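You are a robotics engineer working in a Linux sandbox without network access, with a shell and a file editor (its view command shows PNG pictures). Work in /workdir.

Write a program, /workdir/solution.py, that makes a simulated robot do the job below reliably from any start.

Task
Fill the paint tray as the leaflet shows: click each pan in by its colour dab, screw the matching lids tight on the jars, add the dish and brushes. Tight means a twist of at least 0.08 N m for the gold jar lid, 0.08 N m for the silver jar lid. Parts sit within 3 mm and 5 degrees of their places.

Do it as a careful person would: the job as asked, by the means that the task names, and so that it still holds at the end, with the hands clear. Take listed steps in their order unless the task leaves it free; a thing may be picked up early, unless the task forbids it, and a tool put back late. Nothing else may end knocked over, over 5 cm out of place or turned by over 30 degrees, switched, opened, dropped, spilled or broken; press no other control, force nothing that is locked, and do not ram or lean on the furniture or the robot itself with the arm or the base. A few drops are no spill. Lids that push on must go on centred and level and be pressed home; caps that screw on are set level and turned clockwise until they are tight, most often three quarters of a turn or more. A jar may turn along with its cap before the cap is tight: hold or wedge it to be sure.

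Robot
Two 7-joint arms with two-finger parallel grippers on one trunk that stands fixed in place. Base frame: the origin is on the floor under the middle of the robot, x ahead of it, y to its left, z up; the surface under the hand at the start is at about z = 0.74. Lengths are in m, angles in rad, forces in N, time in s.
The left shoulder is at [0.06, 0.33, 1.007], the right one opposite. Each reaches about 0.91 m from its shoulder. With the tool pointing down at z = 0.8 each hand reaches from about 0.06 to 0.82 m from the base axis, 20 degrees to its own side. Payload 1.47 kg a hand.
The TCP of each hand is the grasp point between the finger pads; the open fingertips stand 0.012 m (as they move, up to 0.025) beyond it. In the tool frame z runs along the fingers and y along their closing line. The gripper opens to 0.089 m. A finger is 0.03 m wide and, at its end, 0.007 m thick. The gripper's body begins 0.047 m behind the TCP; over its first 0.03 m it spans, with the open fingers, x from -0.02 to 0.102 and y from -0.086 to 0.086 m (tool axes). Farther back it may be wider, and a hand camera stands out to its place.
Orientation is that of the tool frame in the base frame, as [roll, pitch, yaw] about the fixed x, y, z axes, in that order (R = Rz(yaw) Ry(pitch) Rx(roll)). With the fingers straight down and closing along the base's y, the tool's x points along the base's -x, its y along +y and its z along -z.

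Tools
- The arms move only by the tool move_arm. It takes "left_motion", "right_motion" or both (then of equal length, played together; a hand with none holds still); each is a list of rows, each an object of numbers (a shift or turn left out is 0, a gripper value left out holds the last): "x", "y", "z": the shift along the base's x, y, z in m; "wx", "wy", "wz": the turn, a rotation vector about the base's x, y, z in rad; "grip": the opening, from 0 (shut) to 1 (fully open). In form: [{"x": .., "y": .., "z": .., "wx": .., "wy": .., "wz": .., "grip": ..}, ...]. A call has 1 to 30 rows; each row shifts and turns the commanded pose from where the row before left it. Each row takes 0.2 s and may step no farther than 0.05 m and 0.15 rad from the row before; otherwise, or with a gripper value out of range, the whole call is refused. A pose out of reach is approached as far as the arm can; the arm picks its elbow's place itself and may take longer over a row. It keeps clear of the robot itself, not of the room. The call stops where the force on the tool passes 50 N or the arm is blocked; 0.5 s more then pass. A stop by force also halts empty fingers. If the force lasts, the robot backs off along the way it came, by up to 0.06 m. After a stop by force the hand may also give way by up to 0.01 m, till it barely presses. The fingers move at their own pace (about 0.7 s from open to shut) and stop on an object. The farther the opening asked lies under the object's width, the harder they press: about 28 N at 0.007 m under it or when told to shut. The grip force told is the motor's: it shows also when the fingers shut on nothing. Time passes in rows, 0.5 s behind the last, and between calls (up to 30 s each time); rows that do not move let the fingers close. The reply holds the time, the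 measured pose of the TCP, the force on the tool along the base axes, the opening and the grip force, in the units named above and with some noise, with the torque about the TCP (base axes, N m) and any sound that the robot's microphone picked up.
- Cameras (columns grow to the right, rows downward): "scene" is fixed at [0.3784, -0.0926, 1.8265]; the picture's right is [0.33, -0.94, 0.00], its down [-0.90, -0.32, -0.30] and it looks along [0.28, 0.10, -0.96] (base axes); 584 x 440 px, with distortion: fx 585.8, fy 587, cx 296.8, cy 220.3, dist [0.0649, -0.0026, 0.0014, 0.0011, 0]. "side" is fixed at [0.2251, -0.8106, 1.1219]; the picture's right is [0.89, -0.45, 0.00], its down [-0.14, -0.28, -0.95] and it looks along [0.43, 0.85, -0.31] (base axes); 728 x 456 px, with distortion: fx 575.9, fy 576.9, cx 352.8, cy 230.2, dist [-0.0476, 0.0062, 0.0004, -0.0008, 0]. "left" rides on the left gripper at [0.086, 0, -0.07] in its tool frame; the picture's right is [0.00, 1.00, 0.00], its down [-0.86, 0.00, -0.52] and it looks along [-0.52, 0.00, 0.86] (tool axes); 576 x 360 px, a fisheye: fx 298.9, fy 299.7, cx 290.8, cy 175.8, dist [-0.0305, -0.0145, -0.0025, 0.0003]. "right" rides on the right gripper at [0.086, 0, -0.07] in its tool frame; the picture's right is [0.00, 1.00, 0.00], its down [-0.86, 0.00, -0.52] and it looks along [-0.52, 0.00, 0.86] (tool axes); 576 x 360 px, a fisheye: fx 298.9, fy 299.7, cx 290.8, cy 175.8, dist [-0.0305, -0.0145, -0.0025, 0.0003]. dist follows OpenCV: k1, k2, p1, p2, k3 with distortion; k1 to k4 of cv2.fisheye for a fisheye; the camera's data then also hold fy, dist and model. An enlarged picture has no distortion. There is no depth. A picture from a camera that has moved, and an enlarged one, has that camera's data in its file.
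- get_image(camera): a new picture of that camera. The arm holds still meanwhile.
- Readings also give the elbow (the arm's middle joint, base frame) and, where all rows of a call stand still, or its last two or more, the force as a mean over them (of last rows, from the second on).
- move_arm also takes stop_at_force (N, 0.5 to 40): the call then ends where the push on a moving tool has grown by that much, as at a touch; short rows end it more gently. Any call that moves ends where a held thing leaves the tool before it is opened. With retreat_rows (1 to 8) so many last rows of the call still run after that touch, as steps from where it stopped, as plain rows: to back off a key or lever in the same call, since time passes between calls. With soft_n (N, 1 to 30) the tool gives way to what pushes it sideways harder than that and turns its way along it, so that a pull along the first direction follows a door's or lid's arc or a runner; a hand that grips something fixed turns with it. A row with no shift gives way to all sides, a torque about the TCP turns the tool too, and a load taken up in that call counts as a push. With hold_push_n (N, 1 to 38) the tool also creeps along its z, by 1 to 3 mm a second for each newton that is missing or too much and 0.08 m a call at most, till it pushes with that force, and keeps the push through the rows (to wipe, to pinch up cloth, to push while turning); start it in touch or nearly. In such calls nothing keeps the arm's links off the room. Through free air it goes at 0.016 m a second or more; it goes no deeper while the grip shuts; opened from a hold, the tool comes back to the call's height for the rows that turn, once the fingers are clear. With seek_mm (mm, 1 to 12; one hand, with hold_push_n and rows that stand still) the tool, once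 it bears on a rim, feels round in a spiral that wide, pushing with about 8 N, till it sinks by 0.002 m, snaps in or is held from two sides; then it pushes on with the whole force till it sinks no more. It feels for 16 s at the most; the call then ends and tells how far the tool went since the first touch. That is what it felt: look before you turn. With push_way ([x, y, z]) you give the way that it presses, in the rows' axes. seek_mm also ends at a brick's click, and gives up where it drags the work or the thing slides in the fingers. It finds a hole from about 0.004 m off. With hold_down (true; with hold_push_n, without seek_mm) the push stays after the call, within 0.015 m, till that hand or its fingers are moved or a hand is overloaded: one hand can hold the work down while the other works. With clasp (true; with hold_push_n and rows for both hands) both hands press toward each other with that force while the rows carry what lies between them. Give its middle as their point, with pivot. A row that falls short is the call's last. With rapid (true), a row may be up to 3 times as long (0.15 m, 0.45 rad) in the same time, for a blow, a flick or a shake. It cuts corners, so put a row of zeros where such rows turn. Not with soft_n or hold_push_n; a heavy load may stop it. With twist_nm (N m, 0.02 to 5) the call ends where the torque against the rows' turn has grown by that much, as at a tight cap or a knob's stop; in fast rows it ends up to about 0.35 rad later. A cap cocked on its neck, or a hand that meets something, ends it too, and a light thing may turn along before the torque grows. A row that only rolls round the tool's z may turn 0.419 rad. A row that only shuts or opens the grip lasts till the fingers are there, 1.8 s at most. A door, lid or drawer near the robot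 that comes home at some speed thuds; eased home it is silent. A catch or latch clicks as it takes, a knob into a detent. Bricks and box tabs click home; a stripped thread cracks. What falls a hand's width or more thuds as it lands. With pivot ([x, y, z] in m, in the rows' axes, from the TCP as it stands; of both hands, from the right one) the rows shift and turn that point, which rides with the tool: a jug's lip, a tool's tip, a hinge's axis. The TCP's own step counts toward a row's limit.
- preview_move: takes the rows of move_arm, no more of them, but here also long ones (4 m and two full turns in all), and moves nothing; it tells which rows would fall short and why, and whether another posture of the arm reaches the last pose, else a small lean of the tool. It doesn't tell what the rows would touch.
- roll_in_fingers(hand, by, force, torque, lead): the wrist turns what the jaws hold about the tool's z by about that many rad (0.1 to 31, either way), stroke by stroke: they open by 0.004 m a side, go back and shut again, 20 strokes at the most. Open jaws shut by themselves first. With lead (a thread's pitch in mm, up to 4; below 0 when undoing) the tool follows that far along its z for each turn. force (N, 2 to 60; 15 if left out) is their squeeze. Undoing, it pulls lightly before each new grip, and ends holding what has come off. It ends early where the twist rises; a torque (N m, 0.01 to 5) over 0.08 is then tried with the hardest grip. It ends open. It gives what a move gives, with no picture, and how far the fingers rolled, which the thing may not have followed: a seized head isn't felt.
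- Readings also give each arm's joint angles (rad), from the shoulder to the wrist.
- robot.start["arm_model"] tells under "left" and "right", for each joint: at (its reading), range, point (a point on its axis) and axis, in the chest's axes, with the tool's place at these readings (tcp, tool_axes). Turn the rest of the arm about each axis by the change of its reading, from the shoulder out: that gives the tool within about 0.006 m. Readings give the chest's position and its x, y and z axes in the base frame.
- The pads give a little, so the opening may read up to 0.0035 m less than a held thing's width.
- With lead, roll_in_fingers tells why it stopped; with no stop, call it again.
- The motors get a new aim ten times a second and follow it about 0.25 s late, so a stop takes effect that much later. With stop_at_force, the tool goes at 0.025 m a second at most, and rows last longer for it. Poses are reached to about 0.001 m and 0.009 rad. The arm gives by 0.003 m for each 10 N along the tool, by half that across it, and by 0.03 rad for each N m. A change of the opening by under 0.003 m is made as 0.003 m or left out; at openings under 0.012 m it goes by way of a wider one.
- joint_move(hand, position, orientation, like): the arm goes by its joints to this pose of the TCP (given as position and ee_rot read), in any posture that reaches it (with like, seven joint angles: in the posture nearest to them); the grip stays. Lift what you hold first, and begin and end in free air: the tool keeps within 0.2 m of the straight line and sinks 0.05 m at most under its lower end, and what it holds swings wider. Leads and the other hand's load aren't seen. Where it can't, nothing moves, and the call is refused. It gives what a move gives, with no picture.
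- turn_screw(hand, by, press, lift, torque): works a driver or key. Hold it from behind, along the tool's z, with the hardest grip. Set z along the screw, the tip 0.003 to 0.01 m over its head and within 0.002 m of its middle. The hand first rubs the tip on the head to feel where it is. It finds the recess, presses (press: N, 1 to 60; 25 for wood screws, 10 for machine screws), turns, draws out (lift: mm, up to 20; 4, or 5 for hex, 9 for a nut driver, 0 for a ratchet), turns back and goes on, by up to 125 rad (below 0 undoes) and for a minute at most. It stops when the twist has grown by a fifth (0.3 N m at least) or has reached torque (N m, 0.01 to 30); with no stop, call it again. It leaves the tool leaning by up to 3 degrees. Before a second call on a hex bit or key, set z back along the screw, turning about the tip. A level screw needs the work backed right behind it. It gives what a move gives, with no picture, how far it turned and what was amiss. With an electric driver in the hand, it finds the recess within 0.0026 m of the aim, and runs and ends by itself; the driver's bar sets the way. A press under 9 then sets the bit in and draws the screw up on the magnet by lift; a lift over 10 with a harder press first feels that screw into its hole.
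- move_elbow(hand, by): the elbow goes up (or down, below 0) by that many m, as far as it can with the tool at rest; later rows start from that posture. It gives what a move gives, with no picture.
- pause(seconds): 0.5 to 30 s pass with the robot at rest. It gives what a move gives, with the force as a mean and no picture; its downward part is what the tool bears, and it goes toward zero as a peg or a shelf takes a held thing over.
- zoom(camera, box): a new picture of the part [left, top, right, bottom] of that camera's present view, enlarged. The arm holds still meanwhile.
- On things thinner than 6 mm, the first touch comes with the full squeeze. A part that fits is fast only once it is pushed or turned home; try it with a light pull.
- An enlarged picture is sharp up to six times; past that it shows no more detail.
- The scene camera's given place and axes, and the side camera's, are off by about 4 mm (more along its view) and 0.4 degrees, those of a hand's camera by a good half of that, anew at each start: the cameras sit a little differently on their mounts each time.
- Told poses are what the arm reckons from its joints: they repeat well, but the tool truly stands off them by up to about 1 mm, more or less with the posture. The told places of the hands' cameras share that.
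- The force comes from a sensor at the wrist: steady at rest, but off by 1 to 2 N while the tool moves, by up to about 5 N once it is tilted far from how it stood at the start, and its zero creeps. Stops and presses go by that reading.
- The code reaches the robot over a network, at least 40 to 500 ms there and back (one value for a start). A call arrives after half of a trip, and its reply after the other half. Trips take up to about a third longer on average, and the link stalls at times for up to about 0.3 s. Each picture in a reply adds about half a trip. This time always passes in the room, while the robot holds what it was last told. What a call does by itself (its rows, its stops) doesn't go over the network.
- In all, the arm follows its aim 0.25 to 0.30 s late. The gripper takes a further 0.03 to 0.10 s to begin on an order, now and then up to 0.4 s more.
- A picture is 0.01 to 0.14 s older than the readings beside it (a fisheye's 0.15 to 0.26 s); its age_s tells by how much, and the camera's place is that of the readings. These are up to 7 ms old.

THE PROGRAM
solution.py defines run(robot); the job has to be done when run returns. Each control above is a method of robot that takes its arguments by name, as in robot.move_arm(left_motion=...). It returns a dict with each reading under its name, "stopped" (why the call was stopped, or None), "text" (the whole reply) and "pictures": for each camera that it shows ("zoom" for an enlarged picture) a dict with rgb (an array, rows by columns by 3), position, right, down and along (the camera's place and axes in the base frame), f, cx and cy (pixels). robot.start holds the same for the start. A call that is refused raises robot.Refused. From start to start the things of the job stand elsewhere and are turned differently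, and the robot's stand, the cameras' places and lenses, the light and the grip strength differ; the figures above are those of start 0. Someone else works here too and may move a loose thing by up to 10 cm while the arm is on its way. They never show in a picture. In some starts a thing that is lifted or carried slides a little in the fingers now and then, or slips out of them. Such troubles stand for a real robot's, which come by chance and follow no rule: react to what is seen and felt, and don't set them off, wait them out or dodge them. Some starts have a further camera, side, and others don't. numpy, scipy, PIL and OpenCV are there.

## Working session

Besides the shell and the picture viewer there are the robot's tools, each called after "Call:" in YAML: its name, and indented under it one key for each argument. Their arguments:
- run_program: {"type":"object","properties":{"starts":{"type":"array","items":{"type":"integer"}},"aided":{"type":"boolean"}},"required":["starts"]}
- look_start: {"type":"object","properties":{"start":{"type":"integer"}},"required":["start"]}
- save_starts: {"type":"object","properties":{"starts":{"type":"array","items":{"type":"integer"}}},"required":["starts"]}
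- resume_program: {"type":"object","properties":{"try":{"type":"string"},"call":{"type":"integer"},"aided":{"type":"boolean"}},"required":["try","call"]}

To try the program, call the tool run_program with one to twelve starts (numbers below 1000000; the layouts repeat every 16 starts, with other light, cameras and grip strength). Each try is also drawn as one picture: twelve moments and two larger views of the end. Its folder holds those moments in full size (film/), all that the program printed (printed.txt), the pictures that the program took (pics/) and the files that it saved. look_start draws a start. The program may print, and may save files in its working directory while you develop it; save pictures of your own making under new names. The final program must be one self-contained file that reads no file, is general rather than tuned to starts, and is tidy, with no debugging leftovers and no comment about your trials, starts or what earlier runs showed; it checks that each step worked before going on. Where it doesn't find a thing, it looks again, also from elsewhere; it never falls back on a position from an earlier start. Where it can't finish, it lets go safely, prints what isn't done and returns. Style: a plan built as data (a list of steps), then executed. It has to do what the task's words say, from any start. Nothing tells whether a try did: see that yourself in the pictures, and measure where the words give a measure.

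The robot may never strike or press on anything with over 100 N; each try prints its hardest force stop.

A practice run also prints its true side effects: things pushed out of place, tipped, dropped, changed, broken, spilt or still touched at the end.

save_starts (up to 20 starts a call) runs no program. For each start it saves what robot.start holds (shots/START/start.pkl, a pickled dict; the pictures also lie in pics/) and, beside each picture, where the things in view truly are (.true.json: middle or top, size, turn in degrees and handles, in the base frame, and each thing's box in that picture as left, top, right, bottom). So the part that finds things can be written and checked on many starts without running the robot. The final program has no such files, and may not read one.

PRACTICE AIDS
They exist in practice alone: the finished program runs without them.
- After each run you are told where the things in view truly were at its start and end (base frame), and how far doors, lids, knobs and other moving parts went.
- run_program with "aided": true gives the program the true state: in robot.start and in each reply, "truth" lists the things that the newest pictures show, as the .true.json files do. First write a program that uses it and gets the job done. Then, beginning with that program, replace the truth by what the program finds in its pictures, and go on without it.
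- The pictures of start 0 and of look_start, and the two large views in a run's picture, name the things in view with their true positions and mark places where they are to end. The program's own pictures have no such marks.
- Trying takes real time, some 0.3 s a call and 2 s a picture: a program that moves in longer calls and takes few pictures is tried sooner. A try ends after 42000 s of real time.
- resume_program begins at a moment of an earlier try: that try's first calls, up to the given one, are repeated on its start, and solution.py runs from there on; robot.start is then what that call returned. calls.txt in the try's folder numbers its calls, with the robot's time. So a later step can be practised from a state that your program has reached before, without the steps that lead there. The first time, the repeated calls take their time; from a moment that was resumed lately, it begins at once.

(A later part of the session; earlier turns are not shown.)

```bash
cd /workdir && cat build.sh && wc -l src/*.py && cat src/a_geom.py src/b_view.py
```

```text
#!/bin/bash
# usage: build.sh extra files...
cd /workdir; cat src/a_geom.py src/b_view.py src/c_models.py src/d_arm.py src/e_survey.py $(ls src/f_*.py src/g_*.py 2>/dev/null) "$@" > solution.py; cp solution.py sol_dev.py
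  114 src/a_geom.py
  212 src/b_view.py
   68 src/c_models.py
  185 src/d_arm.py
   60 src/devlog.py
  172 src/e_survey.py
   21 src/e_survey0.py
   50 src/exp1.py
   72 src/exp2.py
   10 src/exp3.py
  185 src/f_plan.py
  358 src/g_job.py
 1507 total
from collections import namedtuple

import cv2
import numpy as np
from scipy import ndimage
from scipy.optimize import least_squares, linear_sum_assignment
from scipy.spatial import ConvexHull
from scipy.spatial.transform import Rotation as Rot

MM = 0.001
TABLE = 0.74
UP = np.array([0.0, 0.0, 1.0])


# ---------------------------------------------------------------- geometry

def wrap(angle, period=2 * np.pi):
    return (angle + period / 2) % period - period / 2


def heading(angle):
    return np.array([np.cos(angle), np.sin(angle), 0.0])


class Pose:
    """A rigid placement: rotation matrix R and origin p."""

    def __init__(self, p=(0, 0, 0), R=np.eye(3)):
        self.p, self.R = np.array(p, float), np.array(R, float)

    @staticmethod
    def flat(x, y, z, yaw=0.0):
        c, s = np.cos(yaw), np.sin(yaw)
        return Pose((x, y, z), [[c, -s, 0], [s, c, 0], [0, 0, 1]])

    @staticmethod
    def twist(v):
        return Pose(v[:3], Rot.from_rotvec(v[3:]).as_matrix())

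    def __mul__(self, other):
        return Pose(self(other.p), self.R @ other.R)

    def __call__(self, points):
        return np.asarray(points) @ self.R.T + self.p

    def inv(self):
        return Pose(-self.p @ self.R, self.R.T)

    def shifted(self, shift):
        return Pose(self.p + shift, self.R)

    def at_level(self, z):
        return Pose((*self.p[:2], z), self.R)

    @property
    def yaw(self):
        return np.arctan2(self.R[1, 0], self.R[0, 0])

    @property
    def lean(self):
        return np.arccos(min(1.0, abs(self.R[2, 2])))


def prism(outline, *levels):
    """Corners (m) of an upright convex body, from its outline and heights in mm."""
    return np.array([[x, y, z] for z in levels for x, y in outline], float) * MM


def rect(x, y, sx, sy, radius=0.0):
    """Outline of a rectangle, with rounded corners if a radius is given."""
    arcs = np.radians([0, 22.5, 45, 67.5, 90]) if radius else [0.0]
    return [(x + i * (sx / 2 - radius) + radius * np.cos(a + k * np.pi / 2),
             y + j * (sy / 2 - radius) + radius * np.sin(a + k * np.pi / 2))
            for k, (i, j) in enumerate([(1, 1), (-1, 1), (-1, -1), (1, -1)]) for a in arcs]


def circle(diameter):
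    return [(diameter / 2 * np.cos(a), diameter / 2 * np.sin(a)) for a in np.arange(48) * np.pi / 24]


def frame(x, y, sx, sy, wall, *levels):
    """Four walls round an opening of sx by sy."""
    return [prism(rect(x + k * (sx + wall) / 2, y, wall, sy + 2 * wall), *levels) for k in (-1, 1)] + \
           [prism(rect(x, y + k * (sy + wall) / 2, sx + 2 * wall, wall), *levels) for k in (-1, 1)]


def hull(points):
    """Indices of the convex hull of points in a plane, counter-clockwise."""
    return cv2.convexHull((points[:, :2] / MM).astype(np.float32), returnPoints=False)[:, 0]


def outside(polygon, points):
    """How far each point lies outside a convex counter-clockwise polygon (below 0: inside)."""
    edge = np.roll(polygon, -1, 0) - polygon
    normal = np.c_[edge[:, 1], -edge[:, 0]] / (np.hypot(*edge.T)[:, None] + 1e-12)
    return (points[:, :2] @ normal.T - (polygon * normal).sum(1)).max(1)


def footprint(points):
    return points[hull(points), :2]


class Solid:
    """A convex body that a hand has to keep clear of."""

    def __init__(self, corners):
        self.corners = corners
        self.planes = np.unique(ConvexHull(corners).equations.round(6), axis=0)

    def clearance(self, points):
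        """How far the nearest of some points is from the body (below 0: inside it)."""
        return (points @ self.planes[:, :3].T + self.planes[:, 3]).max(1).min()


# ---------------------------------------------------------------- pictures

EDGE_STRENGTH = 0.6


class View:
    """A picture with its camera; `blind` lists convex bodies that hide part of it."""

    def __init__(self, picture, mount=Pose(), blind=()):
        self.data = picture
        self.rgb = np.asarray(picture["rgb"], np.float32)
        self.smooth = cv2.GaussianBlur(self.rgb, (0, 0), 0.9)
        axes = np.array([picture["right"], picture["down"], picture["along"]], float).T
        self.told = Pose(picture["position"], Rot.from_matrix(axes).as_matrix())
        self.camera = self.told * mount
        self.blind = list(blind)

    def project(self, points, camera=None):
        data = self.data
        q = (camera or self.camera).inv()(points)
        a = q[..., :2] / np.maximum(q[..., 2:], 1e-3)
        r = np.linalg.norm(a, axis=-1, keepdims=True) + 1e-12
        if data.get("model") == "fisheye":
            k, t = data["dist"], np.arctan(r)
            a = a / r * t * (1 + k[0] * t ** 2 + k[1] * t ** 4 + k[2] * t ** 6 + k[3] * t ** 8)
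        elif data.get("dist") is not None:
            k, r2 = data["dist"], np.minimum(r, 1.2) ** 2
            shear = 2 * (a @ [k[3], k[2]])[..., None]
            a = a * (1 + k[0] * r2 + k[1] * r2 ** 2 + k[4] * r2 ** 3 + shear) + r2 * [k[3], k[2]]
        return a * [data["f"], data.get("fy", data["f"])] + [data["cx"], data["cy"]]

    def contains(self, uv, margin=2):
        h, w = self.rgb.shape[:2]
        return (uv >= margin).all(-1) & (uv[..., 0] < w - 1 - margin) & (uv[..., 1] < h - 1 - margin)

    def read(self, uv, sharp=False):
        grid = uv.reshape(len(uv), -1, 2).astype(np.float32)
        values = cv2.remap(self.rgb if sharp else self.smooth, grid[..., 0], grid[..., 1],
                           cv2.INTER_LINEAR, borderMode=cv2.BORDER_REPLICATE)
        return values.reshape(*uv.shape[:-1], 3)

    def cast(self, points, level=TABLE):
        """Where the lines of sight through points meet a level plane."""
        eye = self.camera.p
        return eye[:2] + (points[:, :2] - eye[:2]) * (eye[2] - level) / np.maximum(eye[2] - points[:, 2:], 2 * MM)

    def lift(self, spot, level):
        """The point at a level on the line of sight through a spot."""
        return np.r_[self.cast(spot[None], level)[0], level]

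    def crop(self, point, radius):
        """The part of the picture within so many pixels of a point."""
        u, v = np.clip(self.project(point).astype(int) - radius, 0, np.array(self.rgb.shape[1::-1]) - 2 * radius)
        data = dict(self.data, rgb=self.rgb[v:v + 2 * radius, u:u + 2 * radius],
                    cx=self.data["cx"] - u, cy=self.data["cy"] - v)
        return View(data, self.told.inv() * self.camera, self.blind)

    def hidden(self, points, bodies, margin):
        spots, covered = self.cast(points), np.zeros(len(points), bool)
        for body in bodies:
            covered |= outside(footprint(self.cast(body)), spots) < margin
        return covered

    def colour(self, points):
        """Median colour of the points that are in view."""
        uv = self.project(points)
        uv = uv[self.contains(uv) & ~self.hidden(points, self.blind, 0.0)]
        return np.median(self.read(uv), 0) if len(uv) else np.full(3, np.nan)


class Part:
    """A convex piece of a model. Parts of one group merge into one outline, and parts of a
    higher group lie in front of those of a lower one."""

    def __init__(self, corners, group=0, dark=False, weight=1.0):
        self.corners, self.group, self.dark, self.weight = corners, group, dark, weight


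class Outline:
    """Points on the visible outlines of a model, and the edges that a picture shows near them."""

    def __init__(self, view, parts, pose, hide=(), step=1.5 * MM):
        self.view = view
        spots = [view.cast(pose(part.corners)) for part in parts]
        rings = [hull(s) for s in spots]
        points, tangents, owner, self.source = [], [], [], []
        for k, (part, ring) in enumerate(zip(parts, rings)):
            a, b = part.corners[ring], part.corners[np.roll(ring, -1)]
            ends = np.r_[0, np.cumsum(np.linalg.norm(b - a, axis=1))]
            at = np.arange(step / 2, ends[-1], step)
            i = np.searchsorted(ends, at) - 1
            t = (at - ends[i]) / (ends[i + 1] - ends[i])
            points.append(a[i] + (b - a)[i] * t[:, None])
            tangents.append((b - a)[i] / (ends[i + 1] - ends[i])[:, None])
            owner.append(np.full(len(i), k))
            self.source.append(np.c_[owner[-1], ring[i], np.roll(ring, -1)[i], t])
        points, tangents, owner = np.vstack(points), np.vstack(tangents), np.concatenate(owner)
        world = pose(points)
        spot = view.cast(world)
        along = view.cast(pose(points + tangents * 0.1 * MM)) - spot
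        beside = spot + np.c_[along[:, 1], -along[:, 0]] / (np.hypot(*along.T)[:, None] + 1e-12) * 0.5 * MM
        group = np.array([part.group for part in parts])[owner]
        keep = view.contains(view.project(world), 6) & ~view.hidden(world, [*view.blind, *hide], 1.2 * MM)
        keep &= np.array([part.weight > 0 for part in parts])[owner]
        for k, part in enumerate(parts):
            test = keep & (owner != k) & (group <= part.group)
            keep[test] = outside(spots[k][rings[k]], beside[test]) > 0.2 * MM
        self.points, self.tangents, self.owner = points[keep], tangents[keep], owner[keep]
        self.source = np.vstack(self.source)[keep]
        self.dark = np.array([part.dark for part in parts])[self.owner]
        self.weight = np.array([part.weight for part in parts])[self.owner]

    def place(self, pose):
        """Pixels of the points, the outward normals there, and the pixels to a metre along these."""
        world = pose(self.points)
        uv = self.view.project(world)
        along = self.view.project(pose(self.points + self.tangents * 0.1 * MM)) - uv
        along /= np.hypot(*along.T)[:, None] + 1e-12
        scale = self.view.data["f"] / np.linalg.norm(world - self.view.camera.p, axis=1)
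        return uv, np.c_[-along[:, 1], along[:, 0]], scale

    def slopes(self, uv, normal, reach):
        """Edge strength at each pixel from -reach to reach along the normals."""
        line = uv[:, None] + normal[:, None] * np.arange(-reach - 1, reach + 2)[:, None]
        side = np.c_[normal[:, 1], -normal[:, 0]][:, None]
        profile = sum(self.view.read(line + side * k) for k in (-1.5, 0, 1.5)) / 3
        slope = (profile[:, 2:] - profile[:, :-2]) / (profile[:, 1:-1].mean(2, keepdims=True) + 25) ** 0.5
        return np.where(self.dark[:, None], np.maximum(slope.mean(2), 0), np.sqrt((slope ** 2).mean(2)))

    def match(self, pose, reach):
        """Finds the best edge within reach (m) of each point."""
        uv, self.normal, self.scale = self.place(pose)
        n = max(2, int(round(reach * np.median(self.scale)))) + 1
        slope = self.slopes(uv, self.normal, n)
        peak = (slope[:, 1:-1] >= slope[:, :-2]) & (slope[:, 1:-1] > slope[:, 2:])
        near = np.exp(-0.7 * (np.arange(1 - n, n) / n) ** 2)
        i = (np.sqrt(slope[:, 1:-1]) * peak * near).argmax(1) + 1
        row = np.arange(len(uv))
        before, top, after = slope[row, i - 1], slope[row, i], slope[row, i + 1]
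        offset = i - n + np.clip((after - before) / (2 * np.maximum(2 * top - before - after, 1e-6)), -0.5, 0.5)
        self.edge = uv + self.normal * offset[:, None]
        self.strength = np.clip(top / EDGE_STRENGTH - 0.4, 0, 1) * peak[row, i - 1]

    def errors(self, pose, camera=None):
        """Distance (m) of each point from its edge."""
        uv = self.view.project(pose(self.points), camera)
        return ((uv - self.edge) * self.normal).sum(1) / self.scale

    def support(self, pose, within=0.35 * MM):
        """Share of the outline that lies on an edge."""
        within = np.maximum(within, 0.9 / self.scale)
        good = (np.abs(self.errors(pose)) < within) & (self.strength > 0.2)
        return float(np.average(good, weights=self.weight))


def settle(residuals, start, spread, stiffness=None, rounds=4):
    """Robust least squares; residuals(x) gives errors and weights, stiffness holds x near zero."""
    x = np.array(start, float)
    hold = np.diag(np.zeros(len(x)) + 1e-9 if stiffness is None else np.square(stiffness))
    for _ in range(rounds):
        error, weight = residuals(x)
        slope = np.array([(residuals(x + d)[0] - error) / 1e-6 for d in np.eye(len(x)) * 1e-6]).T
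        weight = weight / (1 + (error / spread) ** 2) ** 2
        x -= np.linalg.solve(slope.T @ (slope * weight[:, None]) + hold, slope.T @ (error * weight) + hold @ x)
    return x


def fit(view, parts, pose, free=(0, 1, 5), reaches=(3, 1.5, 0.8, 0.5), hide=(), step=1.5 * MM, stiffness=None):
    """Lays a model on a picture by moving it along its free axes (x, y, z, then turns about them).
    Returns the pose and the share of the outline that the picture bears out."""
    basis, x = np.eye(6)[list(free)], np.zeros(len(free))
    stiffness = np.full(len(free), 1e-3) if stiffness is None else stiffness
    for reach in reaches:
        outline = Outline(view, parts, pose * Pose.twist(x @ basis), hide, step)
        if len(outline.points) < 12:
            return pose, 0.0
        outline.match(pose * Pose.twist(x @ basis), reach * MM)
        spread = max(reach * MM * 0.7, 1.0 / np.median(outline.scale))
        x = settle(lambda v: (outline.errors(pose * Pose.twist(v @ basis)), outline.strength * outline.weight),
                   x, spread, stiffness)
    found = pose * Pose.twist(x @ basis)
    return found, outline.support(found)


def search(view, parts, pose, span, pitch, turns=(0.0,), hide=(), count=300):
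    """The pose, on a level grid round the given one, whose outline lies best on the picture's edges."""
    scale = view.data["f"] / np.linalg.norm(pose.p - view.camera.p)
    blur = max(0.6, 0.55 * pitch * scale)
    soft = cv2.GaussianBlur(view.rgb, (0, 0), blur)
    gain = (blur + 0.8) / (soft.mean(2, keepdims=True) + 25) ** 0.5
    gx, gy = (cv2.Sobel(soft, cv2.CV_32F, dx, 1 - dx, ksize=1) * gain for dx in (1, 0))
    tensor = np.dstack([(gx * gx).mean(2), 2 * (gx * gy).mean(2), (gy * gy).mean(2)])
    signed = np.dstack([gx.mean(2), gy.mean(2)])
    line = np.arange(-round(span / pitch), round(span / pitch) + 1) * pitch
    shifts = np.array([(x, y, 0) for x in line for y in line])
    best = (-1.0, pose)
    for turn in turns:
        trial = pose * Pose.flat(0, 0, 0, turn)
        outline = Outline(view, parts, trial, hide)
        if len(outline.points) < 12:
            continue
        some = slice(None, None, max(1, len(outline.points) // count))
        nx, ny = outline.place(trial)[1][some].T
        uv = view.project(trial(outline.points[some]) + shifts[:, None]).astype(np.float32)
        t, s = (cv2.remap(m, uv[..., 0], uv[..., 1], cv2.INTER_LINEAR) for m in (tensor, signed))
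        any_way = np.sqrt(np.maximum(t[..., 0] * nx * nx + t[..., 1] * nx * ny + t[..., 2] * ny * ny, 0))
        slope = np.where(outline.dark[some], s[..., 0] * nx + s[..., 1] * ny, any_way)
        score = np.average(np.tanh(slope / (4 * EDGE_STRENGTH)), 1, outline.weight[some])
        best = max(best, (score.max(), trial.shifted(shifts[score.argmax()])), key=lambda b: b[0])
    return best[1], best[0]
```

```bash
cd /workdir && cat src/c_models.py src/d_arm.py
```

```text
# ---------------------------------------------------------------- the things

def rod(*stations):
    """Corners of a round body along x, from (x, diameter) pairs in mm."""
    return np.array([[x, d / 2 * np.cos(a), d / 2 * np.sin(a)]
                     for x, d in stations for a in np.arange(16) * np.pi / 8]) * MM


# The tray's frame lies on its floor, in its middle, with x to the right and y up as in the leaflet.
FLOOR = 16 * MM
WELLS = [(-121.9 + 26 * k, y) for y in (48.0, -5.95) for k in range(6)]
DABS = [(x, 76.8 if y > 0 else -31.5) for x, y in WELLS]
SOCKETS = {"gold": (55.05, 48.0), "silver": (118.0, 48.0)}
DISH_FRAME = (98.0, -39.95)
CRADLES = [(-49.9, -50.0), (-49.9, -79.9)]
TRAY_BODY = prism(rect(0, 0, 310, 200), -16, 8)
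BRUSH_REST = 11 * MM


def tray_parts():
    solid = frame(0, 0, 295.8, 186, 7.1, 0, 8) + frame(*DISH_FRAME, 61.55, 45.5, 2.85, 0, 3.8)
    for x, y in WELLS:
        solid += [prism(rect(x + k * 13, y, 6.05, 36.4), 0, 2.25) for k in ((-1, 1) if x == WELLS[0][0] else (1,))]
    for x, y in (np.mean(WELLS[:6], 0), np.mean(WELLS[6:], 0)):
        solid += [prism(rect(x, y + k * 16.85, 162, 2.75), 0, 2.25) for k in (-1, 1)]
    for x, y in SOCKETS.values():
        solid += frame(x, y, 39.25, 39.25, 3.85, 0, 9.8)
    solid += [prism(rect(x, -65, 4.65, 53.4), 0, 13.4) for x in (-129.4, 29.6)]
    for x, y in [(x + k * 26, y) for x, y in CRADLES for k in (-1, 1)]:
        solid += [prism(rect(x, y, 7.8, 23.5), 0, 6.3)]
        solid += [prism(rect(x, y + k * 8.83, 7.8, 5.85), 0, 13.5) for k in (-1, 1)]
    return [Part(corners, 1, dark=True) for corners in solid] + \
           [Part(corners, 1, weight=0) for corners in frame(0, 0, 304, 194, 6, 0, 8)] + \
           [Part(prism(rect(x, y, 21.05, 11.7, 3.5), 0), 0, dark=True) for x, y in DABS]


TRAY = tray_parts()


class Kind:
    """A kind of loose part, with its origin in the middle of its underside. Sizes are in mm."""

    def __init__(self, parts, size, turns, tips, face):
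        self.parts = parts
        self.size = np.array(size) * MM
        self.turns = turns  # how many turns about its upright axis leave it looking the same
        self.tips = tips * MM  # height of the fingertips above its underside when it is held
        self.face = prism([(x, y) for x in (-5, -2, 2, 5) for y in (-8, -4, 0, 4, 8)], face)  # where its colour shows
        self.free = (0, 1) if turns > 4 else (0, 1, 5)
        self.corners = np.vstack([part.corners for part in parts])
        self.solid = Solid(self.corners)


PAN = Kind([Part(prism(rect(0, 0, 19, 29.8, 0.8), 0, 10.2)),
            Part(prism(rect(0, 0, 16.7, 27.6), 10.5), 1)], (19, 30, 11), 2, 4.2, 10.5)
JAR = Kind([Part(np.vstack([prism(rect(0, 0, 37.6, 37.6, 3.2), 1.6, 23.3), prism(rect(0, 0, 34.4, 34.4, 2), 0, 24.9)])),
            Part(np.vstack([prism(circle(30.55), 32.3), prism(circle(29.6), 24.9)]), 1),
            Part(prism(circle(24.05), 34.2), 2)], (38, 38, 34), 4, 12.5, 34.2)
LID = Kind([Part(prism(circle(35.8), 0, 12.55)), Part(prism(circle(35.7), 12.55), 1)], (36, 36, 12.6), 12, 3.0, 12.55)
DISH = Kind([Part(np.vstack([prism(rect(0, 0, 59.9, 43.8, 5.7), 2, 15), prism(rect(0, 0, 56.9, 40.8, 5.7), 0),
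                             prism(rect(0, 0, 58.4, 42.3, 5.7), 16)])),
             Part(prism(rect(0, 0, 54.4, 38.3, 3.6), 15.5), 1, weight=0.5)], (60, 44, 16), 2, 6.5, 3)
BRUSH = Kind([Part(corners + 5 * MM * UP) for corners in (rod((-75, 5.8), (-72, 9.1), (30.3, 10.2)),
                                                          rod((30.3, 10), (54.8, 7.9)),
                                                          rod((54.8, 7.6), (59.8, 8.1), (74.8, 1.5)))],
             (150, 10, 10), 1, 2.5, 10)


# ---------------------------------------------------------------- the arms

class Trouble(Exception):
    """A step did not go as planned."""


FLIP = np.diag([1.0, -1.0, -1.0])
TIP = 24.8 * MM  # from the TCP to the fingertips, with the jaws half open or less
JAWS = 88.8 * MM
REACH = 0.638  # from shoulder to wrist, a little short of the stretched arm
WRIST_BACK, WRIST_ASIDE = 0.247, 0.076
ROLL_LIMIT = 2.45


def tool_pose(tips, yaw, lean=(0, 0, 0)):
    """The TCP pose with the fingertips at a point, the camera toward yaw, leant by a rotation vector."""
    R = Rot.from_rotvec(lean).as_matrix() @ Pose.flat(0, 0, 0, yaw).R @ FLIP
    return Pose(np.asarray(tips) - TIP * R[:, 2], R)


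def yaw_and_lean(R):
    axis = np.cross(-UP, R[:, 2])
    lean = axis / (np.linalg.norm(axis) + 1e-12) * np.arctan2(np.linalg.norm(axis), -R[2, 2])
    return Pose(R=Rot.from_rotvec(-lean).as_matrix() @ R).yaw, lean


def finger_bodies(width):
    """The two fingers in the tool's frame."""
    inner = width / MM / 2
    tip = TIP / MM - 12.5 * max(0.0, (inner - 15) / 29.4) ** 2
    return [np.vstack([prism(rect(0, k * (inner + 3.5), 30, 7), tip), prism(rect(0, k * (inner + 9), 32, 18), tip - 42)])
            for k in (-1, 1)]


def hand_points(width):
    """Points over the fingers and the gripper's body, in the tool's frame."""
    inner = width / MM / 2
    fingers = [(x, k * (inner + share * (7 + back / 4)), TIP / MM - back) for x in range(-15, 16, 5)
               for k in (-1, 1) for share in (0, 1) for back in (0, 6, 13, 22, 32, 45)]
    body = [(x, y, z) for x in (-20, 40, 102) for y in range(-86, 87, 43) for z in (-47, -77)]
    return np.array(fingers + body + [(118, y, -65) for y in (-25, 25)]) * MM


class Arm:
    """One arm: keeps the commanded pose, moves along straight lines, and takes pictures."""

    def __init__(self, link, side):
        self.link, self.side = link, side
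        start = link.robot.start
        model = start["arm_model"][side]
        self.shoulder = np.array(start["chest position"]) + model["point"][0]
        self.roll_sign = np.sign(model["axis"][6][2])
        self.lens = View(start["pictures"][side] if side in start["pictures"] else link.picture(side))
        self.eye = self.pose.inv() * self.lens.told
        self.mount = None  # how the camera truly sits against its told place
        self.resume()

    def reading(self, name):
        return self.link.reply[f"{self.side}_{name}"]

    @property
    def pose(self):
        return Pose(self.reading("position"), Rot.from_euler("xyz", self.reading("ee_rot")).as_matrix())

    @property
    def width(self):
        return self.reading("gripper_width")

    def bearing(self, point):
        return np.arctan2(*(point - self.shoulder)[1::-1])

    def roll_at(self, pose):
        """The hand's turn from the posture in which its camera faces away from the shoulder."""
        return wrap(yaw_and_lean(pose.R)[0] - self.bearing(pose.p))

    def reaches(self, pose, spare=0.0):
        span = pose(-WRIST_BACK * UP) - self.shoulder
        along = span @ pose.R[:, 2]
        stretch = np.hypot(along, np.sqrt(span @ span - along ** 2) - WRIST_ASIDE)
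        return stretch < REACH - spare and np.hypot(*span[:2]) > 0.22 and abs(self.roll_at(pose)) < ROLL_LIMIT

    def resume(self):
        """Takes the measured pose for the commanded one."""
        self.aim = self.pose
        joint = self.roll_sign * self.reading("joint angles")[6]
        self.roll = joint + wrap(self.roll_at(self.aim) - joint)

    def rows_to(self, goal, speed):
        """Rows along a straight line, turning the way that keeps the wrist off its stop."""
        start, first = self.aim, self.roll
        last = self.roll_at(goal)
        if abs(wrap(last - first)) < 0.2:
            last = first + wrap(last - first)
        lean0, lean1 = yaw_and_lean(start.R)[1], yaw_and_lean(goal.R)[1]
        count = int(max(np.linalg.norm(goal.p - start.p) / (0.2 * speed), abs(last - first) / 0.14)) + 1
        while True:
            rows, before = [], start
            for t in np.arange(1, count + 1) / count:
                p = start.p + (goal.p - start.p) * t
                R = tool_pose(p, self.bearing(p) + first + (last - first) * t, lean0 + (lean1 - lean0) * t).R
                rows.append(np.r_[p - before.p, Rot.from_matrix(R @ before.R.T).as_rotvec()])
                before = Pose(p, R)
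            if np.linalg.norm(np.array(rows)[:, 3:], axis=1).max() < 0.148:
                break
            count += 1
        self.aim, self.roll = goal, last
        return [dict(zip(("x", "y", "z", "wx", "wy", "wz"), map(float, row))) for row in rows]

    def send(self, rows, **options):
        """Plays rows; returns why they were stopped, if they were."""
        for k in range(0, len(rows), 30):
            stopped = self.link.call("move_arm", **{f"{self.side}_motion": rows[k:k + 30]}, **options)["stopped"]
            if stopped:
                return stopped
        return None

    def move(self, *goals, opening=None, speed=0.2):
        """Goes through poses in free air."""
        rows = [row for goal in goals for row in self.rows_to(goal, speed)]
        if opening is not None:
            rows[0]["grip"] = min(1.0, opening / JAWS)
        stopped = self.send(rows + [{"x": 0.0}])
        miss = self.pose.p - self.aim.p
        turn = Rot.from_matrix(self.pose.R @ self.aim.R.T).as_rotvec()
        if stopped or np.linalg.norm(miss) > 6 * MM or np.linalg.norm(turn) > 0.05:
            self.resume()
            raise Trouble(f"the {self.side} hand did not arrive ({stopped or 'it fell short'})")
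        self.aim = Pose(self.aim.p + 0.25 * miss, Rot.from_rotvec(0.25 * turn).as_matrix() @ self.aim.R)

    def travel(self, goal, level, opening=None):
        """Goes up until the fingertips are at a level, and then over to above a pose."""
        level += TIP
        self.move(self.aim.at_level(max(level, self.aim.p[2])), goal.at_level(max(level, goal.p[2])), opening=opening)

    def rise(self, height):
        """Goes straight up from where the hand is, also out of a push."""
        stopped = self.send(self.rows_to(self.aim.shifted(height * UP), 0.1) + [{"x": 0.0}])
        self.resume()
        if stopped:
            raise Trouble(f"the {self.side} hand was stopped on its way up ({stopped})")

    def feel(self, goal, force, speed=0.02):
        """Goes toward a pose until the tool pushes with a force; tells whether it did."""
        way = goal.p - self.aim.p
        stopped = self.send(self.rows_to(goal, speed), stop_at_force=force)
        if stopped:
            way /= np.linalg.norm(way)
            self.aim = self.aim.shifted(way * (way @ (self.pose.p - self.aim.p)))
        return bool(stopped)

    def jaws(self, opening):
        self.send([{"grip": float(np.clip(opening / JAWS, 0, 1))}])
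        return self.width

    def look(self, at, spread=0.42):
        """An enlarged picture that reaches `spread` rad to each side of a point."""
        height, width = self.lens.rgb.shape[:2]
        half = min(int(spread * self.lens.data["f"]), height // 2 - 1)
        u, v = np.clip(self.lens.project(at, self.pose * self.eye), half, [width - half, height - half]).astype(int)
        picture = self.link.picture(self.side, [int(u - half), int(v - half), int(u + half), int(v + half)])
        return View(picture, self.mount or Pose(), [self.pose(body) for body in finger_bodies(self.width)])


class Link:
    """The robot, with its latest readings."""

    def __init__(self, robot):
        self.robot, self.reply = robot, robot.start

    def ask(self, name, **arguments):
        try:
            return getattr(self.robot, name)(**arguments)
        except self.robot.Refused as refusal:
            raise Trouble(f"{name} was refused: {refusal}") from None

    def call(self, name, **arguments):
        self.reply = self.ask(name, **arguments)
        return self.reply

    def picture(self, camera, box=None):
        if box is None:
            return self.ask("get_image", camera=camera)["pictures"][camera]
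        return self.ask("zoom", camera=camera, box=box)["pictures"]["zoom"]
```

```bash
cd /workdir && cat src/e_survey.py src/f_plan.py
```

```text
# ---------------------------------------------------------------- the survey

AREA = (0.26, 1.0, -0.78, 0.68)  # the part of the table that is surveyed: x from, to, y from, to
Sighting = namedtuple("Sighting", "kind pose score")


def level_grid(level, pitch=MM):
    """Points of the surveyed area, laid out as seen from above with x up."""
    y, x = np.meshgrid(np.arange(AREA[3], AREA[2], -pitch), np.arange(AREA[1], AREA[0], -pitch))
    return np.dstack([x, y, np.full_like(x, level)])


def overview(link, camera, tiles, mount=Pose()):
    """Joins enlarged pictures into one view of the table, straight down at a millimetre a pixel."""
    whole, points = View(link.picture(camera), mount), level_grid(TABLE)
    uv = whole.project(points)
    seen = whole.contains(uv)
    rgb = whole.read(uv, sharp=True) * seen[..., None]
    low, high = uv[seen].min(0), uv[seen].max(0)
    counts = np.maximum(1, np.round((high - low) / np.sqrt(np.prod(high - low) / tiles))).astype(int)
    for cell in np.ndindex(*counts):
        first, last = low + (high - low) / counts * cell, low + (high - low) / counts * (np.array(cell) + 1)
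        inside = seen & (uv >= first).all(2) & (uv <= last).all(2)
        if inside.mean() > 0.01:
            tile = View(link.picture(camera, [int(v) for v in (*(first - 2), *(last + 3))]), mount)
            sharp = tile.read(tile.project(points), sharp=True)[inside]
            rgb[inside] = sharp * np.median((rgb[inside] + 1) / (sharp + 1), 0)
    eye = whole.camera.p
    return View(dict(rgb=rgb, position=eye, right=(0, -1, 0), down=(-1, 0, 0), along=(0, 0, -1),
                     f=(eye[2] - TABLE) / MM, cx=(AREA[3] - eye[1]) / MM, cy=(AREA[1] - eye[0]) / MM))


def tint(rgb, base=12):
    """Colour without its brightness, and the brightness, both logarithmic."""
    level = np.log(np.asarray(rgb) + base)
    return level - level.mean(-1, keepdims=True), level.mean(-1, keepdims=True)


def colour_gap(a, b):
    (hue_a, light_a), (hue_b, light_b) = tint(a, 45), tint(b, 45)
    return np.sqrt(((hue_a - hue_b) ** 2).sum(-1) + 0.3 * ((light_a - light_b) ** 2).sum(-1))


def foreground(view):
    """Where an overview does not show bare table."""
    seen = ndimage.minimum_filter(view.rgb.max(2), 9) > 0
    hue, light = tint(view.smooth)
    looks = np.dstack([hue, 0.15 * light])
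    wood = np.median(looks[seen], 0)
    bare = (seen & (np.linalg.norm(hue - wood[:3], axis=2) < 0.16)).astype(np.float32)
    total, weight = (cv2.blur(cv2.blur(m, (61, 61)), (61, 61)) for m in (looks * bare[..., None], bare))
    local = (total + 1e-3 * wood) / (weight[..., None] + 1e-3)
    mask = (seen & (np.linalg.norm(looks - local, axis=2) > 0.11)).astype(np.uint8)
    return cv2.morphologyEx(mask, cv2.MORPH_CLOSE, np.ones((4, 4), np.uint8))


def silhouette(view, bodies, margin=0):
    """Mask of the pixels that convex bodies cover, grown by a margin in pixels."""
    mask = np.zeros(view.rgb.shape[:2], np.uint8)
    for body in bodies:
        ring = cv2.convexHull(view.project(body).round().astype(np.int32))
        cv2.fillConvexPoly(mask, ring, 1)
        if margin:
            cv2.polylines(mask, [ring], True, 1, 2 * margin)
    return mask


def find_tray(view):
    """The tray's pose, by its pattern of light floor and dark walls, and how well it fits."""
    pitch = 3 * MM
    pattern = np.ones((200, 310), np.float32)
    for part in TRAY:
        cv2.fillConvexPoly(pattern, cv2.convexHull((part.corners[:, :2] / MM * [1, -1] + [155, 100]).astype(np.int32)), 0)
    pattern = cv2.resize(pattern, (103, 67), interpolation=cv2.INTER_AREA)
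    points = level_grid(TABLE + FLOOR, pitch)
    blue = cv2.GaussianBlur(view.read(view.project(points))[..., 2], (0, 0), 0.7)
    size, best = int(np.hypot(*blue.shape)), (-1.0, None)
    for degrees in range(0, 360, 3):
        turn = cv2.getRotationMatrix2D((blue.shape[1] / 2, blue.shape[0] / 2), -degrees, 1)
        turn[:, 2] += (size - np.array(blue.shape[::-1])) / 2
        scores = cv2.matchTemplate(cv2.warpAffine(blue, turn, (size, size)), pattern - pattern.mean(), cv2.TM_CCORR)
        _, score, _, (u, v) = cv2.minMaxLoc(scores)
        if score > best[0]:
            u, v = cv2.invertAffineTransform(turn) @ [u + 51, v + 33, 1]
            best = (score, Pose.flat(*(points[0, 0] - pitch * np.array([v, u, 0])), np.radians(degrees - 90)))
    return fit(view, TRAY, best[1], reaches=(4, 2, 1))


def find_brushes(view):
    """Poses of the brushes, found by their long blue handles."""
    hue = tint(view.smooth)[0]
    labels, _ = ndimage.label(hue[..., 2] - hue[..., 0] > 0.25)
    points, found = level_grid(TABLE), []
    for k, window in enumerate(ndimage.find_objects(labels)):
        spots = points[window][labels[window] == k + 1]
        if len(spots) < 300 or np.hypot(*labels[window].shape) < 70:
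            continue
        middle = view.lift(spots.mean(0), TABLE + BRUSH_REST + 5 * MM) - 5 * MM * UP
        spread, axes = np.linalg.eigh(np.cov(spots[:, :2].T))
        if spread[0] < (6 * MM) ** 2:
            yaw = np.arctan2(axes[1, 1], axes[0, 1])
            ways = [Pose.flat(*(middle + 22 * MM * heading(a)), a) for a in (yaw, yaw + np.pi)]
            ways = [search(view.crop(way.p, 110), BRUSH.parts, way, 5 * MM, MM) for way in ways]
            pose, support = fit(view, BRUSH.parts, max(ways, key=lambda way: way[1])[0], reaches=(2, 1))
            if support > 0.4:
                found.append(pose)
    return found


def explain(view, mask, spot, kinds, level=TABLE):
    """The part that best accounts for the foreground round a spot."""
    near, best = view.crop(spot, 75), Sighting(None, None, 0.0)
    corner = np.round([view.data["cy"] - near.data["cy"], view.data["cx"] - near.data["cx"]]).astype(int)
    patch = mask[corner[0]:, corner[1]:][:near.rgb.shape[0], :near.rgb.shape[1]]
    for kind in kinds:
        guess = Pose(view.lift(spot, level + kind.size[2] / 2) - kind.size[2] / 2 * UP)
        turns = np.arange(0, 2 * np.pi / kind.turns - 0.01, np.radians(12)) if 5 in kind.free else [0.0]
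        pose = search(near, kind.parts, guess, 9 * MM, 1.5 * MM, turns, count=60)[0]
        pose = fit(near, kind.parts, pose, kind.free, (2, 1), step=MM)[0]
        edges = search(near, kind.parts, pose, 0, MM)[1]
        bodies = [pose(part.corners) for part in kind.parts]
        inner = silhouette(near, bodies) > 0
        ring = silhouette(near, bodies, 6) > silhouette(near, bodies, 2)
        if inner.any() and ring.any():
            score = min(1.0, edges / 0.6) * patch[inner].mean() * (1 - patch[ring].mean())
            best = max(best, Sighting(kind, pose, score), key=lambda sighting: sighting.score)
    return best


def find_leaflet(outline):
    """The leaflet's body, from its outline in an overview: it leans back from its lower edge."""
    ring = cv2.approxPolyDP((outline / MM).astype(np.float32), 5, True)[:, 0] * MM
    k = (np.roll(ring, -1, 0) - ring)[:, 1].argmin()
    left, right = ring[k], ring[(k + 1) % len(ring)]
    foot = Pose.flat(*(left + right) / 2, TABLE, np.arctan2(*(right - left)[::-1]) + np.pi / 2)
    half = np.linalg.norm(right - left) / 2 + 0.01
    return foot([(x, y, z) for x, z in ((0, 0), (0.15, 0.28), (0.3, 0)) for y in (-half, half)])


def find_parts(view, tray):
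    """Sightings of the loose parts on the table, and the bodies of the leaflet and the brush rest."""
    points, fixtures = level_grid(TABLE), {}
    mask = foreground(view) * (1 - silhouette(view, [tray(TRAY_BODY)], 3))
    brushes = find_brushes(view)
    if len(brushes) == 2 and np.linalg.norm(brushes[0].p - brushes[1].p) < 0.06:
        fixtures["rest"] = np.vstack([pose(prism(rect(0, 0, 130, 26), -11, 9)) for pose in brushes])
    mask *= 1 - silhouette(view, [pose(BRUSH.corners) for pose in brushes] + list(fixtures.values()), 3)
    labels, _ = ndimage.label(mask)
    for k in np.flatnonzero(np.bincount(labels.ravel()) > 9000)[1:]:
        outline = footprint(points[labels == k])
        if outline[:, 0].min() > tray.p[0] - 0.05 and 0.3 < np.ptp(outline[:, 1]) < 0.7:
            fixtures["leaflet"] = find_leaflet(outline)
            mask *= 1 - silhouette(view, [np.c_[outline, np.full(len(outline), TABLE)]], 3)
        mask[labels == k] = 0
    mask = ndimage.binary_fill_holes(mask).astype(np.uint8)
    found = [Sighting(BRUSH, pose, 1.0) for pose in brushes]
    todo = mask * (ndimage.minimum_filter(view.rgb.max(2), 31, mode="constant") > 0)
    for _ in range(40):
        depth = cv2.distanceTransform(todo, cv2.DIST_L2, 5)
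        row, column = np.unravel_index(cv2.GaussianBlur(depth, (0, 0), 3).argmax(), depth.shape)
        width = depth[row, column] * 2 * MM
        if width < 9 * MM:
            break
        kinds = [kind for kind in (PAN, LID, JAR, DISH) if 0.4 < width / kind.size[:2].min() < 2]
        sighting = explain(view, mask, points[row, column], kinds)
        cv2.circle(todo, (int(column), int(row)), int(0.75 * width / MM), 0, -1)
        if sighting.score > 0.4:
            found.append(sighting)
            todo *= 1 - silhouette(view, [sighting.pose(sighting.kind.corners)], 3)
    return found, fixtures


# ---------------------------------------------------------------- the plan

Step = namedtuple("Step", "action name kind place shade")  # shade: a colour, or the dab that shows it
Grip = namedtuple("Grip", "hold spin width cost upright")

PAN_NAMES = "white yellow orange red pink purple blue teal green brown grey black".split()
METALS = {"gold": (170, 130, 35), "silver": (150, 150, 150)}
LID_SEAT, CRADLE_SEAT = 25.2, 6.3
SLACK = 6 * MM  # between an open finger and the part that it is about to take
DAB_FACE = prism([(x, y) for x in (-6, -3, 0, 3, 6) for y in (-2, 0, 2)], 0)


def on_tray(x, y, z=0.0):
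    return Pose(np.array([x, y, z]) * MM)


def make_plan():
    """The leaflet's steps, in its order."""
    plan = [Step("click", f"{name} pan", PAN, on_tray(*well), on_tray(*dab))
            for name, well, dab in zip(PAN_NAMES, WELLS, DABS)]
    plan += [Step("seat", f"{metal} jar", JAR, on_tray(*SOCKETS[metal]), METALS[metal]) for metal in METALS]
    plan += [Step("screw", f"{metal} lid", LID, on_tray(*SOCKETS[metal], LID_SEAT), METALS[metal]) for metal in METALS]
    plan += [Step("seat", "dish", DISH, on_tray(*DISH_FRAME), None)]
    plan += [Step("seat", f"{name} brush", BRUSH, on_tray(*cradle, CRADLE_SEAT), None)
             for name, cradle in zip(("first", "second"), CRADLES)]
    return plan


def make_grips(kind):
    """Ways to hold a part. A leaning hand reaches farther, but only to fetch the part nearer."""
    count, grips = {LID: 12, BRUSH: 2}.get(kind, 4), []
    for k in range(count):
        yaw = 2 * np.pi * k / count
        ahead, aside = heading(yaw), heading(yaw + np.pi / 2)
        width = kind.size[0 if count == 4 and k % 2 else 1]
        cost = 0.0 if width == kind.size[1] else 1.0
        for shift in (0, 2 * MM, -2 * MM) if kind is PAN else (0,):
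            hold = tool_pose(shift * ahead + kind.tips * UP, yaw)
            grips.append(Grip(hold, Pose(), width, cost + abs(shift) * 10, True))
        if kind is BRUSH:
            for lean in (-0.25, -0.12, 0.12, 0.25):
                spin = Pose(5 * MM * UP) * Pose.twist([0, 0, 0, lean, 0, 0]) * Pose(-5 * MM * UP)
                grips.append(Grip(hold, spin, width, cost + 3 * abs(lean), True))
            continue
        for lean in np.arange(0.15, 1.0, 0.1):
            tips = min(10.5, 17.5 * np.sin(lean)) * MM * ahead + max(kind.tips, (1.5 + 15 * np.sin(lean)) * MM) * UP
            grips.append(Grip(tool_pose(tips, yaw, -lean * aside), Pose(), width, cost / 2 + 4 * lean, False))
    return grips


GRIPS = {kind: make_grips(kind) for kind in (PAN, JAR, LID, DISH, BRUSH)}
TRAY_SOLID = Solid(TRAY_BODY)
WALL_GRIPS = [tool_pose(np.array([x, y, 2.5]) * MM, yaw + k * np.pi) for k in (0, 1) for x, y, yaw in
              ((98, -96.5, 0), (-57, 96.5, 0), (-151.5, 21, np.pi / 2), (151.5, -5, np.pi / 2))]


class Bench:
    """What is known of the table, and which ways of working it allows."""

    def __init__(self, plan, arms):
        self.plan, self.arms = plan, arms
        self.tray = None
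        self.lying = {}  # the poses of loose parts, by name
        self.placed = set()
        self.fixtures = {}

    def take_in(self, view):
        """Reads an overview; returns the tray's pose in it, the parts not yet placed, and the fixtures."""
        tray, support = find_tray(view)
        if support < 0.45:
            raise Trouble("the tray is not in sight")
        sightings, fixtures = find_parts(view, tray)
        lying = {}
        for kind in GRIPS:
            steps = [step for step in self.plan if step.kind is kind and step.name not in self.placed]
            seen = [sighting for sighting in sightings if sighting.kind is kind]
            if not steps or not seen:
                continue
            colours = np.array([view.colour(sighting.pose(kind.face)) for sighting in seen])
            cost = np.zeros((len(steps), len(seen))) + [0.4 * (1 - s.score) + 0.01 * s.pose.p[0] for s in seen]
            for row, step in zip(cost, steps):
                if step.shade is not None:
                    shade = view.colour(tray(step.shade(DAB_FACE))) if kind is PAN else step.shade
                    row += np.nan_to_num(colour_gap(shade, colours), nan=0.5)
            lying.update({steps[i].name: seen[j].pose for i, j in zip(*linear_sum_assignment(cost)) if cost[i, j] < 0.7})
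        return tray, lying, fixtures

    def parts(self, but=None):
        """Pose and kind of each part whose whereabouts are known."""
        return [(self.tray * step.place if step.name in self.placed else self.lying[step.name], step.kind)
                for step in self.plan if step is not but and (step.name in self.placed or step.name in self.lying)]

    def bodies(self, but=None):
        return [pose(kind.corners) for pose, kind in self.parts(but)]

    def clear_level(self):
        """A level above everything but the leaflet."""
        return max([TABLE + FLOOR + 14 * MM] + [pose.p[2] + kind.size[2] for pose, kind in self.parts()]) + 7 * MM

    def room(self, points, but=None, tray=True):
        """How far some points are from the nearest obstacle."""
        obstacles = [(pose, kind.solid) for pose, kind in self.parts(but) if np.linalg.norm(pose.p - points[0]) < 0.2]
        obstacles += [(Pose(), solid) for solid in self.fixtures.values() if not (but and but.kind is BRUSH)]
        obstacles += [(self.tray, TRAY_SOLID)] * tray
        return min([0.1] + [solid.clearance(pose.inv()(points)) for pose, solid in obstacles])

    def strain(self, arm, tool, width, step, tray=True):
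        """A cost for bringing a hand down to a pose; infinite if it cannot get there."""
        if not (arm.reaches(tool) and arm.reaches(tool.at_level(TABLE + 0.11))):
            return np.inf
        room = self.room(tool(hand_points(width)), step, tray)
        if room < 0.8 * MM:
            return np.inf
        return 0.05 * arm.roll_at(tool) ** 2 + 2 * max(0.0, 1 - room / (4 * MM)) + 0.3 * (not arm.reaches(tool, 0.01))

    def ways_to_take(self, step, pose):
        for arm in self.arms:
            for grip in GRIPS[step.kind]:
                strain = self.strain(arm, pose * grip.spin * grip.hold, grip.width + 2 * SLACK, step)
                if strain < np.inf:
                    yield strain + grip.cost, arm, grip

    def way_to_place(self, step, arm, grip):
        """The cost of placing a part with a grip, and the best of its like-looking places on the tray."""
        places = [step.place * Pose.flat(0, 0, 0, 2 * np.pi * k / step.kind.turns) for k in range(step.kind.turns)]
        return min(((self.strain(arm, self.tray * place * grip.hold, grip.width + 7 * MM, step, False), place)
                    for place in places), key=lambda way: way[0]) if grip.upright else (np.inf, None)

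    def direct_way(self, step, pose):
        """The best arm, grip and place for bringing a part from a pose to the tray in one go, if any."""
        best = (np.inf, None)
        for cost, arm, grip in sorted(self.ways_to_take(step, pose), key=lambda way: way[0]):
            if cost < best[0]:
                strain, place = self.way_to_place(step, arm, grip)
                if cost + strain < best[0]:
                    best = (cost + strain, (arm, grip, place))
        return best[1]

    def free_spot(self, step, arm, grip, start, onward=True):
        """A pose on the open table where an arm can set a part down, if need be one to place it from."""
        goal, half = (self.tray * step.place).p, np.linalg.norm(step.kind.size[:2]) / 2
        spots = [np.array([x, y, TABLE]) for x in np.arange(0.33, 0.76, 0.02) for y in np.arange(-0.5, 0.5, 0.02)]
        spots.sort(key=lambda spot: np.linalg.norm(spot - start) + np.linalg.norm(spot - goal) * (1.3 if onward else 0.3))
        for margin in (0.03, 0.012):
            for spot in spots:
                if self.room(spot[None] + 5 * MM * UP, step) < min(half, 0.04) + margin:
                    continue
                poses = [Pose.flat(*spot, arm.bearing(spot) + roll - yaw_and_lean(grip.hold.R)[0])
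                         for roll in (0, 0.8, -0.8, 1.6, -1.6)]
                for pose in poses:
                    if (self.strain(arm, pose * grip.hold, grip.width + 2 * SLACK, step) < 0.3
                            and self.room(pose(step.kind.corners), step) > margin
                            and pose(step.kind.corners)[:, 0].min() > 0.3
                            and (not onward or self.direct_way(step, pose))):
                        return pose
        raise Trouble(f"there is no free spot for the {step.name}")

    def workable(self, tray, spare):
        """Whether each open place of the tray at a pose is in some arm's reach and off the leaflet."""
        for step in self.plan:
            spot = (tray * step.place).p
            if step.name not in self.placed:
                if not any(arm.reaches(tool_pose((*spot[:2], TABLE + 0.085), arm.bearing(spot)), spare) for arm in self.arms):
                    return False
                if "leaflet" in self.fixtures and self.fixtures["leaflet"].clearance(np.array([[*spot[:2], TABLE]])) < 0.055:
                    return False
        return True

    def tray_shift(self):
        """A short way to slide the tray that makes it workable and keeps it off other things."""
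        shifts = [np.array([x, y, 0]) for x in np.arange(-0.2, 0.001, 0.01) for y in np.arange(-0.15, 0.151, 0.01)]
        others = [pose(kind.corners) for pose, kind in self.parts() if pose.p[2] < TABLE + FLOOR - 2 * MM]
        others = np.vstack(others + [solid.corners for solid in self.fixtures.values()] + [[0, 0, 0]])

        def cost(shift):
            swept = footprint(np.vstack([self.tray(TRAY_BODY), self.tray(TRAY_BODY) + shift]))
            return np.linalg.norm(shift) + 3 * max(0.0, 0.015 - outside(swept, others).min())

        shifts = [shift for shift in shifts if (self.tray(TRAY_BODY) + shift)[:, 0].min() > 0.28]
        for shift in sorted(shifts, key=cost):
            if self.workable(self.tray.shifted(shift), 0.008):
                return shift
        raise Trouble("there is no room to bring the tray within reach")
```

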